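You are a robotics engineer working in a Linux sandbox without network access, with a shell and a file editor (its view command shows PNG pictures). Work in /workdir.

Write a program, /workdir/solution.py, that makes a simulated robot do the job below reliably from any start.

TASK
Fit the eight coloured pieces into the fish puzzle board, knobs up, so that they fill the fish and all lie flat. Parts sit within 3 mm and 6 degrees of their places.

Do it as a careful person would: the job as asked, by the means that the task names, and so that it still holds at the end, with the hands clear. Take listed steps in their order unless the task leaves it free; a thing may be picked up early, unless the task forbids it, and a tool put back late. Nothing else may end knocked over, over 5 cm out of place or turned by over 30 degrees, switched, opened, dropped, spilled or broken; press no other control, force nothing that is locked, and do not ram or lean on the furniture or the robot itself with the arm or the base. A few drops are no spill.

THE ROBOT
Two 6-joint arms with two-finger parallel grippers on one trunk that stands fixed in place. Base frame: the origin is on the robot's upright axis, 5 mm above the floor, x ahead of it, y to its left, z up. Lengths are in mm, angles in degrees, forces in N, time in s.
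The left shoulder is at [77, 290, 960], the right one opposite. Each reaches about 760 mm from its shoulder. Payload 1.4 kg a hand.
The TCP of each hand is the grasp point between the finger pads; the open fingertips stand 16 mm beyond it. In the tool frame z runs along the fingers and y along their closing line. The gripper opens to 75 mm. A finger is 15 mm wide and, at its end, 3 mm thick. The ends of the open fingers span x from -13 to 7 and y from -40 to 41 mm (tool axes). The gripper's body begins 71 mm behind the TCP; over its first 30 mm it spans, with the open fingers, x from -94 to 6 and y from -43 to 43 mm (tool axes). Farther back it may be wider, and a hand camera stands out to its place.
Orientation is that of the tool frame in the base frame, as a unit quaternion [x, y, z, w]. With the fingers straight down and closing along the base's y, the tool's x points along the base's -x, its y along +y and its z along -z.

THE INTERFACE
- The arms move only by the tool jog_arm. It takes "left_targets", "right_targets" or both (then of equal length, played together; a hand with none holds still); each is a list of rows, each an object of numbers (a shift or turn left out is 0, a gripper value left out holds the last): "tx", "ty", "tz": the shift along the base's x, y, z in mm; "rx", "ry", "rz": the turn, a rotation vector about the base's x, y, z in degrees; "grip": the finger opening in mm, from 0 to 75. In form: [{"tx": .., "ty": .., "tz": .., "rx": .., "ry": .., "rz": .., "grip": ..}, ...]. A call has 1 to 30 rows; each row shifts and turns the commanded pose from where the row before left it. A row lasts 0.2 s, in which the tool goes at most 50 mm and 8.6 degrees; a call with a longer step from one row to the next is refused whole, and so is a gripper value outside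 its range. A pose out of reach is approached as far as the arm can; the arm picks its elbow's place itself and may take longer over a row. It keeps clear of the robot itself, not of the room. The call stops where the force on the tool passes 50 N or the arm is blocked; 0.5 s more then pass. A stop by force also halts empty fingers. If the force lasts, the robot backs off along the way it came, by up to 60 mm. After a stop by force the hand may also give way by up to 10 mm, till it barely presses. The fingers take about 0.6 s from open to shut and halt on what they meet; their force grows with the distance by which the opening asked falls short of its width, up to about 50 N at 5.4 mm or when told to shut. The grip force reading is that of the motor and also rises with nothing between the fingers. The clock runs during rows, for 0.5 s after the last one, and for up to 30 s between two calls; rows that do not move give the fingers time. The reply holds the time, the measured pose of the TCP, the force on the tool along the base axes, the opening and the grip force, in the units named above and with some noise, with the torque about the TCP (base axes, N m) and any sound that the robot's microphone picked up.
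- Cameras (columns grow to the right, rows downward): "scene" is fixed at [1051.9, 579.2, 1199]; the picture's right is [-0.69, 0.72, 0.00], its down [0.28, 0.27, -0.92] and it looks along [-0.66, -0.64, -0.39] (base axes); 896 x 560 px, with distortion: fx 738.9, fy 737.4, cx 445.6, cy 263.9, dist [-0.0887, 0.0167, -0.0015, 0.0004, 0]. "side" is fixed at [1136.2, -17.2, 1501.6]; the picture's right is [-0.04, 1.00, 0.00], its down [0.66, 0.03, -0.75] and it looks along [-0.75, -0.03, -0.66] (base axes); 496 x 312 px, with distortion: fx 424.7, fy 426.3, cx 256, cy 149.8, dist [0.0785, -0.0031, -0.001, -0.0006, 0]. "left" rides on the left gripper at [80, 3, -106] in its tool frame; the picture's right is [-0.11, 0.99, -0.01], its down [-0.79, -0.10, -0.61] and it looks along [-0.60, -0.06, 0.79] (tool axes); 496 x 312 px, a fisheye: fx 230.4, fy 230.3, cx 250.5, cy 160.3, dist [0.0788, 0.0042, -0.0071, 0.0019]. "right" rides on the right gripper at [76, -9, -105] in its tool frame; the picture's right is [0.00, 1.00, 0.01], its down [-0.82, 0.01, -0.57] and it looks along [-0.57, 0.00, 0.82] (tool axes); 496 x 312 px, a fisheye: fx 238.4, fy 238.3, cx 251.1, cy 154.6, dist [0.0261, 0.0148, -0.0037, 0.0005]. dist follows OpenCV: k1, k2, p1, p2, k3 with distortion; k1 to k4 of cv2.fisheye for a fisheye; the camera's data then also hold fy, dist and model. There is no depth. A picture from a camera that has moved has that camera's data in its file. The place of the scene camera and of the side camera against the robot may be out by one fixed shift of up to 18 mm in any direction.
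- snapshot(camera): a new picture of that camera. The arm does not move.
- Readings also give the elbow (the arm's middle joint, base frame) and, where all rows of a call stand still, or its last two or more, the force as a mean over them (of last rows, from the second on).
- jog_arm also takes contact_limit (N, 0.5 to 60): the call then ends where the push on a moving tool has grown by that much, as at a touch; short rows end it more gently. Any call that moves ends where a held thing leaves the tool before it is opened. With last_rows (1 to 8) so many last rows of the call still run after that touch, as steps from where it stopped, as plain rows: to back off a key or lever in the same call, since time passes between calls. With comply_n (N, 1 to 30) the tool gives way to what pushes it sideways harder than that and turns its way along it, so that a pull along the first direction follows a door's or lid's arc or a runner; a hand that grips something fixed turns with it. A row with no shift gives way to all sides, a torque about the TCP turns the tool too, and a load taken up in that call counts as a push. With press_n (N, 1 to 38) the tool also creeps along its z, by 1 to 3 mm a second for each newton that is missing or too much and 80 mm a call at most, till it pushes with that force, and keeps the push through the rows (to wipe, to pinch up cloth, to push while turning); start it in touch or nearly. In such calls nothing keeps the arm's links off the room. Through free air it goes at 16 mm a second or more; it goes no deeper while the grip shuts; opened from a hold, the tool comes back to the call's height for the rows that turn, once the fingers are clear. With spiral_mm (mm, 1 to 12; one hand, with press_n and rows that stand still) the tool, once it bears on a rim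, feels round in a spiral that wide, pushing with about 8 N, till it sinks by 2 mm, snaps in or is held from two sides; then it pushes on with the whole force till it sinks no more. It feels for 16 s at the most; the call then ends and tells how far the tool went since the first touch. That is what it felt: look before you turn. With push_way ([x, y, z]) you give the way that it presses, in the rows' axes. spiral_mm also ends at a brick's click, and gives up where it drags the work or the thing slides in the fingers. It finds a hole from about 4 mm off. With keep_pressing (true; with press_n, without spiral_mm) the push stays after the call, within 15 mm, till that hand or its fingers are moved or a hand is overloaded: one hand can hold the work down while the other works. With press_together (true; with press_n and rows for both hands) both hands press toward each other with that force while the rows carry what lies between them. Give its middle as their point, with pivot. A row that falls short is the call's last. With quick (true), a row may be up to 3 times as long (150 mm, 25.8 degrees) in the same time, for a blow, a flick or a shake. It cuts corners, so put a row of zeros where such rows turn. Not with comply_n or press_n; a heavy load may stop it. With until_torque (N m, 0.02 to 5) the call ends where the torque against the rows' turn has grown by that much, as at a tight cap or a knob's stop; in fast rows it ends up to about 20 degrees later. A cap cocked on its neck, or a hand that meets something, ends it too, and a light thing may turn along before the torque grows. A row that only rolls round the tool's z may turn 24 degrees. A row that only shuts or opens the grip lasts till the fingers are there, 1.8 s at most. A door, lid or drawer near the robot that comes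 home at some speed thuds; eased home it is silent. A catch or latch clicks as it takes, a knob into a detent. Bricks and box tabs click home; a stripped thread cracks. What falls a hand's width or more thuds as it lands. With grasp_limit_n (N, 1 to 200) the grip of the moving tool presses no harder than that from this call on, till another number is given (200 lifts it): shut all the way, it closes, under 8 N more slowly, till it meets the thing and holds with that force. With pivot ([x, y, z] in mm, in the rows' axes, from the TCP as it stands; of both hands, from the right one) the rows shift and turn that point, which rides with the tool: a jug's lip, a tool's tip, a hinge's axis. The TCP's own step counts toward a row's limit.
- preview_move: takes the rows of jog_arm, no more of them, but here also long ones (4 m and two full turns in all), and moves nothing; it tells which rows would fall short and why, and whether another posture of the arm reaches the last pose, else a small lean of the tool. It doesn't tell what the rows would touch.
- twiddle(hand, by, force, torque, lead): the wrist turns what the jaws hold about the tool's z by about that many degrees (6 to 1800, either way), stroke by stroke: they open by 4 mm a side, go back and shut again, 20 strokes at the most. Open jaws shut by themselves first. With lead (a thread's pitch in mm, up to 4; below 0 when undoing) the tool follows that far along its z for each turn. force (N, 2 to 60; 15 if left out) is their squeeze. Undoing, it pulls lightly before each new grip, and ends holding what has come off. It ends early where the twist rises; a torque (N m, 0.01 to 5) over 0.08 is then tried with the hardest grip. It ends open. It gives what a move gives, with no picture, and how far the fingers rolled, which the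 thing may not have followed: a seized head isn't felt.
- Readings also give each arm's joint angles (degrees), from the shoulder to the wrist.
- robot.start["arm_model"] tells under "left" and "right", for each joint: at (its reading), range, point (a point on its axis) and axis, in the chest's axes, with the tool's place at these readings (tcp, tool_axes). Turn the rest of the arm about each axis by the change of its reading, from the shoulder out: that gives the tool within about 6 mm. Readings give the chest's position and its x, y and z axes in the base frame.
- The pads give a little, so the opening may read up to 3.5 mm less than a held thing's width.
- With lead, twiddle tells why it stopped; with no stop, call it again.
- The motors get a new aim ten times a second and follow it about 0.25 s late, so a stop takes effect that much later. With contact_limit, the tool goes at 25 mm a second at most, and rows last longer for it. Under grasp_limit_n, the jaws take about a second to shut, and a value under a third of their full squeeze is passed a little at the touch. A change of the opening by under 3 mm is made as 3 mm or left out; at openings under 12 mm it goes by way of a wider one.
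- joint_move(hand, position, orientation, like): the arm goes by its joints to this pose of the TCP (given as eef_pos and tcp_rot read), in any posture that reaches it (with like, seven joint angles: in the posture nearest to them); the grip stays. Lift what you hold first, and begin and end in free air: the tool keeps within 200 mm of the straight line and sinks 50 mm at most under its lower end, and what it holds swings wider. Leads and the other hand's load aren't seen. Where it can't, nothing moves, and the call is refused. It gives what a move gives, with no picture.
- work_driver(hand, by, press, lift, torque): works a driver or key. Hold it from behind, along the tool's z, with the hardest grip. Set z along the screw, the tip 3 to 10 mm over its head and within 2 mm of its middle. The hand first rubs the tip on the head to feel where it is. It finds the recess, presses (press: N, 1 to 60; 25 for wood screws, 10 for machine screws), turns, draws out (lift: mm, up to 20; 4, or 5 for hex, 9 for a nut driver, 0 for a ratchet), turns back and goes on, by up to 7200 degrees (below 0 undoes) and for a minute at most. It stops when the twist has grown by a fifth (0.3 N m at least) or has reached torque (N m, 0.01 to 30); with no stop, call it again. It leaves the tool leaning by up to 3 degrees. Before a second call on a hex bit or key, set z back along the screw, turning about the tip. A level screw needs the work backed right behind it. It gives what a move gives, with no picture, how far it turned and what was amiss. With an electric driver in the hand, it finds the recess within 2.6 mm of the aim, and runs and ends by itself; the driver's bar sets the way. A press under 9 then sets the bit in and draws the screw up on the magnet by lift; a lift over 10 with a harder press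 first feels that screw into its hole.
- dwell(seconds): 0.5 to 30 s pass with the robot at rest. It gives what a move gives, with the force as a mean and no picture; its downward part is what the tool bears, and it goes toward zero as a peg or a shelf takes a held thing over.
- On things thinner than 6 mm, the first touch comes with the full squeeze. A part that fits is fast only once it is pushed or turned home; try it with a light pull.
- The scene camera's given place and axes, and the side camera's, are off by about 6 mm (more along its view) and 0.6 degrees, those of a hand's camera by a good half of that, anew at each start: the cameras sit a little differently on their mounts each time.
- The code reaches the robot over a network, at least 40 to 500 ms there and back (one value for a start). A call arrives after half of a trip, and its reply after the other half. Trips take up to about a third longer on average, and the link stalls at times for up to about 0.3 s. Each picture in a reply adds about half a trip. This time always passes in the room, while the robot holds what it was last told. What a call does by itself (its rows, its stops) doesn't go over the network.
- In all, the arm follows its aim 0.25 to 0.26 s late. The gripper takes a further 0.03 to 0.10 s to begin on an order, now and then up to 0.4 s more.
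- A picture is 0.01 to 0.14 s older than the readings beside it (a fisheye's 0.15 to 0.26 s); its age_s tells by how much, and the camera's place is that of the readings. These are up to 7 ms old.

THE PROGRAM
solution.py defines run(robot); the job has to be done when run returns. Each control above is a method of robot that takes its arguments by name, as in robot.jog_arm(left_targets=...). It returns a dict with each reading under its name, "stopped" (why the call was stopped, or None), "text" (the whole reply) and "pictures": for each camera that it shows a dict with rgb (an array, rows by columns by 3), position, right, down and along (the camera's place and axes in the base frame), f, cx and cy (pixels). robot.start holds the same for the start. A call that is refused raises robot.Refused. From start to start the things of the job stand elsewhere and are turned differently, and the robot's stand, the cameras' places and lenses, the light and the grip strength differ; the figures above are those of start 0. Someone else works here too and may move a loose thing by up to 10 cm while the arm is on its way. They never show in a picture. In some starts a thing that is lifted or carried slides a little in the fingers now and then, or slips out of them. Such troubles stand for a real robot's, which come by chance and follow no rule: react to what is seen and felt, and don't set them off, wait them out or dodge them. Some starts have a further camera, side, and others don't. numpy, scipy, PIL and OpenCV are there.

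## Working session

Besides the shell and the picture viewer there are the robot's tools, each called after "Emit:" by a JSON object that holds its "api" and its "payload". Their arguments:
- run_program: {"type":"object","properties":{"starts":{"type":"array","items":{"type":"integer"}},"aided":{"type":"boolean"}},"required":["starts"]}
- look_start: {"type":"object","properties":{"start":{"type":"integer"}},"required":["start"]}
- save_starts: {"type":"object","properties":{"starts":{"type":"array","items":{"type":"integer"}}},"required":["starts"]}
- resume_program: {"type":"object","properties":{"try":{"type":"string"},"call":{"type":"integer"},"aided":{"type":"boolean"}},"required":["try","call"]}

Start 0 reads:
clock: 0.0
left_eef_pos: [307.8, 123.5, 998.6]
left_tcp_rot: [0.005, 1.0, -0.005, -0.002]
left_force: [-0.8, -0.2, -0.2]
left_torque: [-0.03, 0.0, -0.01]
left_grip_width: 75.2
left_finger_force: 0.0
left_joint angles: [30.9, 15.3, 0.0, 83.0, 81.6, 89.4, 30.3]
left_elbow: [137.1, 254.0, 1214.9]
right_eef_pos: [302.3, -135.5, 964.6]
right_tcp_rot: [-0.005, 1.0, 0.005, -0.003]
right_force: [0.2, 0.3, 0.1]
right_torque: [0.02, 0.0, 0.02]
right_grip_width: 75.2
right_finger_force: 0.2
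right_joint angles: [29.6, 12.7, 0.0, 94.0, 73.3, 89.3, 28.9]
right_elbow: [128.0, -261.0, 1217.9]
chest position: [0.2, -0.0, 960.1]
chest axes: [[1.0, 0.0004, 0.0], [-0.0004, 1.0, 0.0], [0.0, 0.0, 1.0]]
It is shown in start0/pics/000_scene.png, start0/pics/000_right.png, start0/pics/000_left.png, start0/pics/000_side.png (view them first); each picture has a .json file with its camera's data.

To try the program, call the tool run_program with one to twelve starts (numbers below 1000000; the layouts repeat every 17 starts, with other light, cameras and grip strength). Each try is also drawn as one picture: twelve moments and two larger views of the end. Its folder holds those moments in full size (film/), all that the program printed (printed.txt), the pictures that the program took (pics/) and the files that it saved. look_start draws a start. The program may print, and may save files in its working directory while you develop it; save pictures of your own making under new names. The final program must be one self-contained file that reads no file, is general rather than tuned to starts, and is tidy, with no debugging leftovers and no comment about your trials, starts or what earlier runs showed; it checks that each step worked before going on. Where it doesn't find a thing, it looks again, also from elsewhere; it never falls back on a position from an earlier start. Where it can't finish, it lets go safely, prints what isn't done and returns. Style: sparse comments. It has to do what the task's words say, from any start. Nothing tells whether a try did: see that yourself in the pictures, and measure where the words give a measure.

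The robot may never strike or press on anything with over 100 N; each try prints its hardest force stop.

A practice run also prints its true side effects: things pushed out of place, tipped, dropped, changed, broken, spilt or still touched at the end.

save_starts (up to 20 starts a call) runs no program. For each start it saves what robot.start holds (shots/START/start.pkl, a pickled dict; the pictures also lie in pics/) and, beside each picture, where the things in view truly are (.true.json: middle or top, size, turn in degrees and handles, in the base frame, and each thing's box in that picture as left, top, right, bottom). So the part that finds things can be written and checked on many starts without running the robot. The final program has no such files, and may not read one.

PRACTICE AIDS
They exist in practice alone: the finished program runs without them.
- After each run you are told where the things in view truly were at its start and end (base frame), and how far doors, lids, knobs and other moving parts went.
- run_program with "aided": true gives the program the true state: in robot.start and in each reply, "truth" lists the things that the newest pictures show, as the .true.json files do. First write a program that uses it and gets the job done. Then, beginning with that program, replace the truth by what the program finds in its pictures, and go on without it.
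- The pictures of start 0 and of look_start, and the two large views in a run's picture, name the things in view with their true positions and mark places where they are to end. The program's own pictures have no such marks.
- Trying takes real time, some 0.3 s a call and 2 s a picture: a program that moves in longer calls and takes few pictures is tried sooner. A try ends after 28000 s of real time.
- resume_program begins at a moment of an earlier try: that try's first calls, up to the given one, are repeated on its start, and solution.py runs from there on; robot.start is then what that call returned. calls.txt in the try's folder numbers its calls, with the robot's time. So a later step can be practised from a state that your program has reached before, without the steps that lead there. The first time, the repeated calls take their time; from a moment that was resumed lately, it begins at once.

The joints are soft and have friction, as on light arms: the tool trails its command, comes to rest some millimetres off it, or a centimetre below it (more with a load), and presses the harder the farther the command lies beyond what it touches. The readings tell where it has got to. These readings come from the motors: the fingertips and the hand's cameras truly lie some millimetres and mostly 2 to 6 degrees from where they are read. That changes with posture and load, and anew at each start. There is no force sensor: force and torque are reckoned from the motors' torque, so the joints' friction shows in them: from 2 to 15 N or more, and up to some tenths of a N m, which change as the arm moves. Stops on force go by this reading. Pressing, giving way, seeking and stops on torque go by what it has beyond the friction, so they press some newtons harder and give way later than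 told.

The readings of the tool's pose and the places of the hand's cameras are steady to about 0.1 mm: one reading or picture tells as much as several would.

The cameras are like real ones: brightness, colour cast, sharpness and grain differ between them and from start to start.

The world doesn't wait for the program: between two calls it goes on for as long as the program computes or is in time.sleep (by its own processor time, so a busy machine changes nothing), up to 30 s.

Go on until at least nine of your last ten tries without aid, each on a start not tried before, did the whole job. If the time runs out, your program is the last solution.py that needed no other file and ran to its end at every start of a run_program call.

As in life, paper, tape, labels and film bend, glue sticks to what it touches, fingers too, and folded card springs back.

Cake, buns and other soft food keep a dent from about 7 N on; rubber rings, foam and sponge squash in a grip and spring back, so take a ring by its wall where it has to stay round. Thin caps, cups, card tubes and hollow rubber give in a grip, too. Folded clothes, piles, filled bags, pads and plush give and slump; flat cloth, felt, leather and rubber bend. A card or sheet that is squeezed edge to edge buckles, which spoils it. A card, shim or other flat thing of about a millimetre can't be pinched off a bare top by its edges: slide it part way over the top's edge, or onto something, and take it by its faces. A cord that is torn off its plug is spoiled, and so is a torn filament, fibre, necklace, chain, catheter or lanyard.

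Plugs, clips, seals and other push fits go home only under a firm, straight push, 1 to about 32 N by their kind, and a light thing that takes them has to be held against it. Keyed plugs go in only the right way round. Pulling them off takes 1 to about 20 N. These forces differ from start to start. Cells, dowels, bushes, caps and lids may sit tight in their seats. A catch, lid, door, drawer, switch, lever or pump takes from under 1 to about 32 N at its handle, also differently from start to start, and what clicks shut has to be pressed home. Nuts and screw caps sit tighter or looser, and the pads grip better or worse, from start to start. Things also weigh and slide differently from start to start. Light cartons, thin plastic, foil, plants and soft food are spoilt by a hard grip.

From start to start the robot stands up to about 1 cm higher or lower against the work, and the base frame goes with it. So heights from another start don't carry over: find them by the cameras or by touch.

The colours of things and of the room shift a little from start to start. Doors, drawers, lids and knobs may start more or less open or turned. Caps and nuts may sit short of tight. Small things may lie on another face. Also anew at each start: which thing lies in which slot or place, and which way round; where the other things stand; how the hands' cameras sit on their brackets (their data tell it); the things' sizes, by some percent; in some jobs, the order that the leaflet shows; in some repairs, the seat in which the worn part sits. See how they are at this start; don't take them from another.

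```bash
cd /workdir && ls -laR . | head -50 && cat start0/pics/*.json && nproc && free -g && python3 -c "import cv2, scipy, numpy; print(cv2.__version__, scipy.__version__, numpy.__version__)"; pip list 2>/dev/null
```

```text
.:
total 16
drwxr-xr-x  4 agent agent 4096 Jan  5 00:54 .
drwxr-xr-x 22 root  root  4096 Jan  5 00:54 ..
drwxr-xr-x  2 agent agent 4096 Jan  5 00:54 pics
drwxr-xr-x  3 agent agent 4096 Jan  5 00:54 start0

./pics:
total 8
drwxr-xr-x 2 agent agent 4096 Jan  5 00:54 .
drwxr-xr-x 4 agent agent 4096 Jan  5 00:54 ..

./start0:
total 12
drwxr-xr-x 3 agent agent 4096 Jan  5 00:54 .
drwxr-xr-x 4 agent agent 4096 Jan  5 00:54 ..
drwxr-xr-x 2 agent agent 4096 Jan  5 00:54 pics

./start0/pics:
total 1432
drwxr-xr-x 2 agent agent   4096 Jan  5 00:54 .
drwxr-xr-x 3 agent agent   4096 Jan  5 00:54 ..
-rw-r--r-- 1 agent agent    272 Jan  1  1970 000_left.json
-rw-r--r-- 1 agent agent 249007 Jan  1  1970 000_left.png
-rw-r--r-- 1 agent agent    272 Jan  1  1970 000_right.json
-rw-r--r-- 1 agent agent 242119 Jan  1  1970 000_right.png
-rw-r--r-- 1 agent agent    276 Jan  1  1970 000_scene.json
-rw-r--r-- 1 agent agent 696099 Jan  1  1970 000_scene.png
-rw-r--r-- 1 agent agent    272 Jan  1  1970 000_side.json
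-rw-r--r-- 1 agent agent 245944 Jan  1  1970 000_side.png
{"position": [227.3, 128.5, 1104.2], "right": [0.1221, 0.9925, 0.0028], "down": [0.7902, -0.099, 0.6048], "along": [0.6005, -0.0717, -0.7965], "f": 230.4, "cx": 250.5, "cy": 160.3, "fy": 230.3, "dist": [0.0788, 0.0042, -0.0071, 0.0019], "model": "fisheye", "age_s": 0.209}{"position": [226.8, -145.7, 1070.5], "right": [-0.0142, 0.9999, 0.0052], "down": [0.8244, 0.0088, 0.566], "along": [0.5658, 0.0123, -0.8244], "f": 238.4, "cx": 251.1, "cy": 154.6, "fy": 238.3, "dist": [0.0261, 0.0148, -0.0037, 0.0005], "model": "fisheye", "age_s": 0.204}{"position": [1051.9, 579.2, 1199.0], "right": [-0.6947, 0.7193, 0.0], "down": [0.2799, 0.2704, -0.9212], "along": [-0.6626, -0.6399, -0.3892], "f": 738.9, "cx": 445.6, "cy": 263.9, "fy": 737.4, "dist": [-0.0887, 0.0167, -0.0015, 0.0004, 0], "model": "radial", "age_s": 0.088}{"position": [1136.2, -17.2, 1501.6], "right": [-0.044, 0.999, 0.0], "down": [0.6597, 0.0291, -0.751], "along": [-0.7502, -0.033, -0.6604], "f": 424.7, "cx": 256.0, "cy": 149.8, "fy": 426.3, "dist": [0.0785, -0.0031, -0.001, -0.0006, 0], "model": "radial", "age_s": 0.084}2
               total        used        free      shared  buff/cache   available
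Mem:               3           0           3           0           0           3
Swap:              0           0           0
4.12.0 1.16.1 2.3.5
```

View /workdir/start0/pics/000_scene.png

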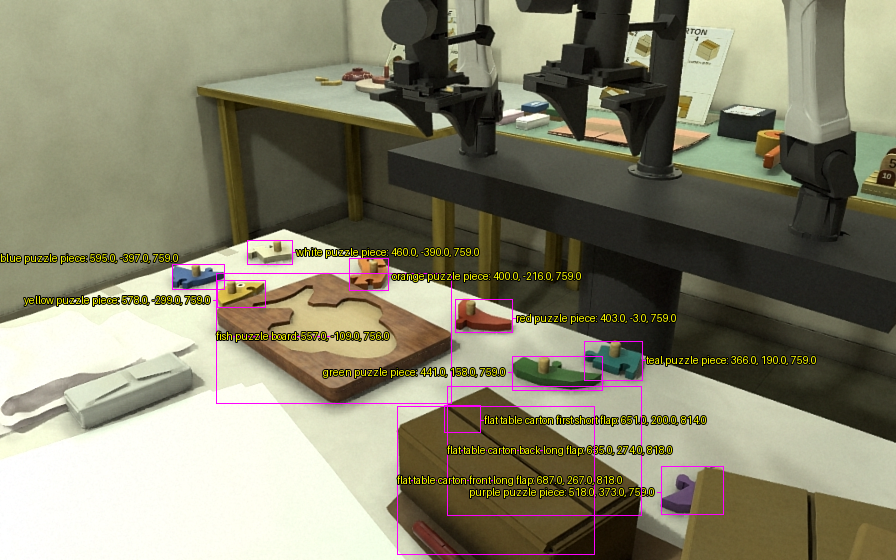

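View /workdir/start0/pics/000_right.png

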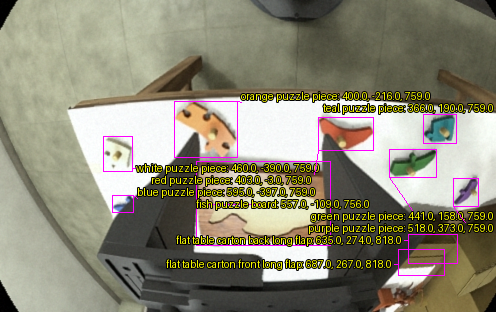

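View /workdir/start0/pics/000_left.png

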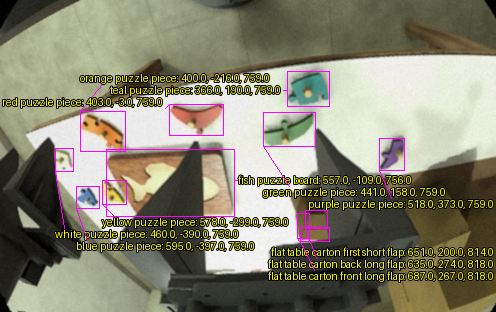

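View /workdir/start0/pics/000_side.png

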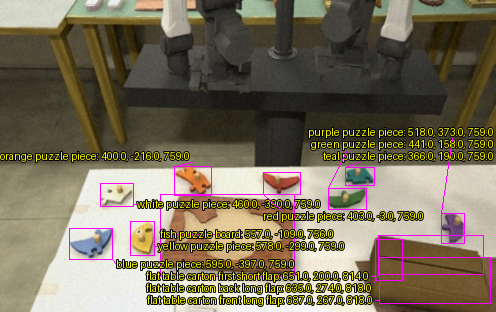

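Emit:
{"api": "save_starts", "payload": {"starts": [0,1,2,3,4,5,6,7,8,9,10,11,12,13,14,15,16]}}

```text
shots/0: start.pkl, pics/000_scene.true.json, pics/000_right.true.json, pics/000_left.true.json, pics/000_side.true.json
shots/1: start.pkl, pics/000_scene.true.json, pics/000_right.true.json, pics/000_left.true.json, pics/000_side.true.json
shots/2: start.pkl, pics/000_scene.true.json, pics/000_right.true.json, pics/000_left.true.json, pics/000_side.true.json
shots/3: start.pkl, pics/000_scene.true.json, pics/000_right.true.json, pics/000_left.true.json, pics/000_side.true.json
shots/4: start.pkl, pics/000_scene.true.json, pics/000_right.true.json, pics/000_left.true.json, pics/000_side.true.json
shots/5: start.pkl, pics/000_scene.true.json, pics/000_right.true.json, pics/000_left.true.json, pics/000_side.true.json
shots/6: start.pkl, pics/000_scene.true.json, pics/000_right.true.json, pics/000_left.true.json, pics/000_side.true.json
shots/7: start.pkl, pics/000_scene.true.json, pics/000_right.true.json, pics/000_left.true.json, pics/000_side.true.json
shots/8: start.pkl, pics/000_scene.true.json, pics/000_right.true.json, pics/000_left.true.json, pics/000_side.true.json
shots/9: start.pkl, pics/000_scene.true.json, pics/000_right.true.json, pics/000_left.true.json, pics/000_side.true.json
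shots/10: start.pkl, pics/000_scene.true.json, pics/000_right.true.json, pics/000_left.true.json, pics/000_side.true.json
shots/11: start.pkl, pics/000_scene.true.json, pics/000_right.true.json, pics/000_left.true.json, pics/000_side.true.json
shots/12: start.pkl, pics/000_scene.true.json, pics/000_right.true.json, pics/000_left.true.json, pics/000_side.true.json
shots/13: start.pkl, pics/000_scene.true.json, pics/000_right.true.json, pics/000_left.true.json, pics/000_side.true.json
shots/14: start.pkl, pics/000_scene.true.json, pics/000_right.true.json, pics/000_left.true.json, pics/000_side.true.json
shots/15: start.pkl, pics/000_scene.true.json, pics/000_right.true.json, pics/000_left.true.json, pics/000_side.true.json
shots/16: start.pkl, pics/000_scene.true.json, pics/000_right.true.json, pics/000_left.true.json, pics/000_side.true.json
```

```bash
cd /workdir && ls -R shots/0 && cat shots/0/pics/000_scene.true.json && python3 -c "
import pickle
d=pickle.load(open('shots/0/start.pkl','rb'))
for k,v in d.items():
    if k=='pictures':
        for c,p in v.items(): print(c,{a:(b if a!='rgb' else b.shape) for a,b in p.items()})
    else: print(k,v)
"
```

```text
shots/0:
pics
start.pkl

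shots/0/pics:
000_left.json
000_left.png
000_left.true.json
000_right.json
000_right.png
000_right.true.json
000_scene.json
000_scene.png
000_scene.true.json
000_side.json
000_side.png
000_side.true.json
{"time_s": 0.0, "things": [{"name": "fish puzzle board", "centre": [557.0, -109.0, 756.0], "size": [267.0, 183.0, 21.0], "yaw": -92.0, "tilt": 0, "foot_top_z": [745.0, 766.0], "box": [216, 273, 451, 403]}, {"name": "yellow puzzle piece", "centre": [578.0, -299.0, 759.0], "size": [46.0, 82.0, 28.0], "yaw": 102.0, "tilt": 0, "foot_top_z": [745.0, 773.0], "box": [217, 280, 265, 307]}, {"name": "teal puzzle piece", "centre": [366.0, 190.0, 759.0], "size": [67.0, 47.0, 28.0], "yaw": 99.0, "tilt": 0, "foot_top_z": [745.0, 773.0], "box": [584, 341, 642, 380]}, {"name": "white puzzle piece", "centre": [460.0, -390.0, 759.0], "size": [58.0, 66.0, 28.0], "yaw": -103.0, "tilt": 0, "foot_top_z": [745.0, 773.0], "box": [247, 240, 292, 264]}, {"name": "orange puzzle piece", "centre": [400.0, -216.0, 759.0], "size": [55.0, 98.0, 28.0], "yaw": 137.0, "tilt": 0, "foot_top_z": [745.0, 773.0], "box": [349, 258, 388, 290]}, {"name": "blue puzzle piece", "centre": [595.0, -397.0, 759.0], "size": [61.0, 86.0, 28.0], "yaw": 28.0, "tilt": 0, "foot_top_z": [745.0, 773.0], "box": [172, 264, 224, 289]}, {"name": "red puzzle piece", "centre": [403.0, -3.0, 759.0], "size": [59.0, 95.0, 28.0], "yaw": 174.0, "tilt": 0, "foot_top_z": [745.0, 773.0], "box": [455, 299, 512, 332]}, {"name": "green puzzle piece", "centre": [441.0, 158.0, 759.0], "size": [102.0, 43.0, 28.0], "yaw": -64.0, "tilt": 0, "foot_top_z": [745.0, 773.0], "box": [512, 356, 602, 390]}, {"name": "purple puzzle piece", "centre": [518.0, 373.0, 759.0], "size": [79.0, 43.0, 28.0], "yaw": 160.0, "tilt": 0, "foot_top_z": [745.0, 773.0], "box":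 [661, 466, 723, 514]}, {"name": "flat table carton first short flap", "centre": [651.0, 200.0, 814.0], "handles": [[653.0, 216.0, 814.0]], "moves": "turns", "axis": [0.99, -0.15, 0.0], "pivot": [647.0, 177.0, 814.0], "now": -0.0, "shut_open": [0.0, 110.0], "box": [444, 405, 480, 432]}, {"name": "flat table carton back long flap", "centre": [635.0, 274.0, 818.0], "handles": [[651.0, 272.0, 818.0]], "moves": "turns", "axis": [-0.15, -0.99, 0.0], "pivot": [612.0, 278.0, 818.0], "now": -0.0, "shut_open": [0.0, 110.0], "box": [447, 386, 641, 515]}, {"name": "flat table carton front long flap", "centre": [687.0, 267.0, 818.0], "handles": [[671.0, 269.0, 818.0]], "moves": "turns", "axis": [0.15, 0.99, 0.0], "pivot": [710.0, 263.0, 818.0], "now": -0.0, "shut_open": [0.0, 110.0], "box": [397, 406, 594, 554]}]}stopped None
text clock: 0.0
left_eef_pos: [307.8, 123.5, 998.6]
left_tcp_rot: [0.005, 1.0, -0.005, -0.002]
left_force: [-0.8, -0.2, -0.2]
left_torque: [-0.03, 0.0, -0.01]
left_grip_width: 75.2
left_finger_force: 0.0
left_joint angles: [30.9, 15.3, 0.0, 83.0, 81.6, 89.4, 30.3]
left_elbow: [137.1, 254.0, 1214.9]
right_eef_pos: [302.3, -135.5, 964.6]
right_tcp_rot: [-0.005, 1.0, 0.005, -0.003]
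right_force: [0.2, 0.3, 0.1]
right_torque: [0.02, 0.0, 0.02]
right_grip_width: 75.2
right_finger_force: 0.2
right_joint angles: [29.6, 12.7, 0.0, 94.0, 73.3, 89.3, 28.9]
right_elbow: [128.0, -261.0, 1217.9]
chest position: [0.2, -0.0, 960.1]
chest axes: [[1.0, 0.0004, 0.0], [-0.0004, 1.0, 0.0], [0.0, 0.0, 1.0]]
clock 0.0
left_eef_pos [307.8, 123.5, 998.6]
left_tcp_rot [0.005, 1.0, -0.005, -0.002]
left_force [-0.8, -0.2, -0.2]
left_torque [-0.03, 0.0, -0.01]
left_grip_width 75.2
left_finger_force 0.0
left_joint angles [30.9, 15.3, 0.0, 83.0, 81.6, 89.4, 30.3]
left_elbow [137.1, 254.0, 1214.9]
right_eef_pos [302.3, -135.5, 964.6]
right_tcp_rot [-0.005, 1.0, 0.005, -0.003]
right_force [0.2, 0.3, 0.1]
right_torque [0.02, 0.0, 0.02]
right_grip_width 75.2
right_finger_force 0.2
right_joint angles [29.6, 12.7, 0.0, 94.0, 73.3, 89.3, 28.9]
right_elbow [128.0, -261.0, 1217.9]
chest position [0.2, -0.0, 960.1]
chest axes [[1.0, 0.0004, 0.0], [-0.0004, 1.0, 0.0], [0.0, 0.0, 1.0]]
scene {'position': array([1051.9,  579.2, 1199. ]), 'right': array([-0.6947,  0.7193,  0.    ]), 'down': array([ 0.2799,  0.2704, -0.9212]), 'along': array([-0.6626, -0.6399, -0.3892]), 'f': 738.9, 'cx': 445.6, 'cy': 263.9, 'fy': 737.4, 'dist': array([-0.0887,  0.0167, -0.0015,  0.0004,  0.    ]), 'model': 'radial', 'age_s': 0.088, 'rgb': (560, 896, 3)}
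right {'position': array([ 226.8, -145.7, 1070.5]), 'right': array([-0.0142,  0.9999,  0.0052]), 'down': array([0.8244, 0.0088, 0.566 ]), 'along': array([ 0.5658,  0.0123, -0.8244]), 'f': 238.4, 'cx': 251.1, 'cy': 154.6, 'fy': 238.3, 'dist': array([ 0.0261,  0.0148, -0.0037,  0.0005]), 'model': 'fisheye', 'age_s': 0.204, 'rgb': (312, 496, 3)}
left {'position': array([ 227.3,  128.5, 1104.2]), 'right': array([0.1221, 0.9925, 0.0028]), 'down': array([ 0.7902, -0.099 ,  0.6048]), 'along': array([ 0.6005, -0.0717, -0.7965]), 'f': 230.4, 'cx': 250.5, 'cy': 160.3, 'fy': 230.3, 'dist': array([ 0.0788,  0.0042, -0.0071,  0.0019]), 'model': 'fisheye', 'age_s': 0.209, 'rgb': (312, 496, 3)}
side {'position': array([1136.2,  -17.2, 1501.6]), 'right': array([-0.044,  0.999,  0.   ]), 'down': array([ 0.6597,  0.0291, -0.751 ]), 'along': array([-0.7502, -0.033 , -0.6604]), 'f': 424.7, 'cx': 256.0, 'cy': 149.8, 'fy': 426.3, 'dist': array([ 0.0785, -0.0031, -0.001 , -0.0006,  0.    ]), 'model': 'radial', 'age_s': 0.084, 'rgb': (312, 496, 3)}
arm_model {'left': {'at': [30.92, 15.32, 0.0, 82.97, 81.59, 89.37, 30.3], 'range': [[-148.0, 173.0], [-88.0, 118.0], [0.0, 0.0], [2.0, 175.0], [-88.0, 88.0], [2.0, 178.0], [-118.0, 118.0]], 'point': [[60.0, 300.0, -40.9], [77.1, 289.7, 0.0], [77.1, 289.7, 0.0], [137.0, 253.9, 254.6], [352.4, 124.9, 278.7], [386.4, 104.5, 204.8], [352.4, 124.4, 169.4]], 'axis': [[0.0, 0.0, -1.0], [0.5138, 0.8579, 0.0], [0.0, 0.0, 0.0], [0.5138, 0.8579, 0.0], [0.5138, 0.8579, 0.0], [0.8579, -0.5138, 0.0021], [0.0038, 0.0106, 0.9999]], 'slides': [False, False, False, False, False, False, False], 'tcp': [307.9, 123.5, 38.6], 'tool_axes': [[-0.9999, 0.0108, 0.0037], [0.0108, 0.9999, -0.0106], [-0.0038, -0.0106, -0.9999]]}, 'right': {'at': [29.56, 12.73, 0.0, 93.99, 73.27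, 89.3, 28.95], 'range': [[-148.0, 173.0], [-88.0, 118.0], [0.0, 0.0], [2.0, 175.0], [-88.0, 88.0], [2.0, 178.0], [-118.0, 118.0]], 'point': [[60.0, -300.0, -40.9], [77.4, -290.1, 0.0], [77.4, -290.1, 0.0], [128.0, -261.4, 257.5], [347.1, -137.1, 244.5], [381.5, -117.6, 170.5], [346.9, -136.8, 135.2]], 'axis': [[0.0, 0.0, 1.0], [-0.4934, 0.8698, 0.0], [0.0, 0.0, 0.0], [-0.4934, 0.8698, 0.0], [-0.4934, 0.8698, 0.0], [-0.8698, -0.4934, -0.0001], [-0.0059, 0.0107, -0.9999]], 'slides': [False, False, False, False, False, False, False], 'tcp': [302.1, -135.8, 4.5], 'tool_axes': [[-0.9999, -0.0108, 0.0058], [-0.0107, 0.9999, 0.0107], [-0.0059, 0.0107, -0.9999]]}}
```

Emit:
{"api": "look_start", "payload": {"start": 1}}

```text
clock: 0.0
left_eef_pos: [319.7, 94.5, 974.6]
left_tcp_rot: [0.006, 1.0, 0.001, 0.002]
left_force: [0.8, 1.2, -0.2]
left_torque: [0.01, -0.02, 0.01]
left_grip_width: 75.0
left_finger_force: 0.0
left_joint angles: [34.2, 20.9, 0.0, 80.9, 78.0, 90.2, 33.6]
left_elbow: [154.0, 235.8, 1206.9]
right_eef_pos: [245.4, -480.1, 1020.4]
right_tcp_rot: [0.005, 1.0, -0.006, -0.001]
right_force: [-0.1, -0.3, -0.5]
right_torque: [-0.02, 0.01, 0.04]
right_grip_width: 75.0
right_finger_force: 0.1
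right_joint angles: [-37.8, 4.6, 0.0, 90.6, 84.4, 90.6, -37.3]
right_elbow: [92.0, -324.9, 1222.7]
chest position: [-0.0, -0.2, 960.1]
chest axes: [[1.0, -0.0004, 0.0], [0.0004, 1.0, 0.0], [0.0, 0.0, 1.0]]
pictures: runs/002_start1/pics/000_scene.png, runs/002_start1/pics/000_right.png, runs/002_start1/pics/000_left.png, runs/002_start1/pics/000_side.png
```

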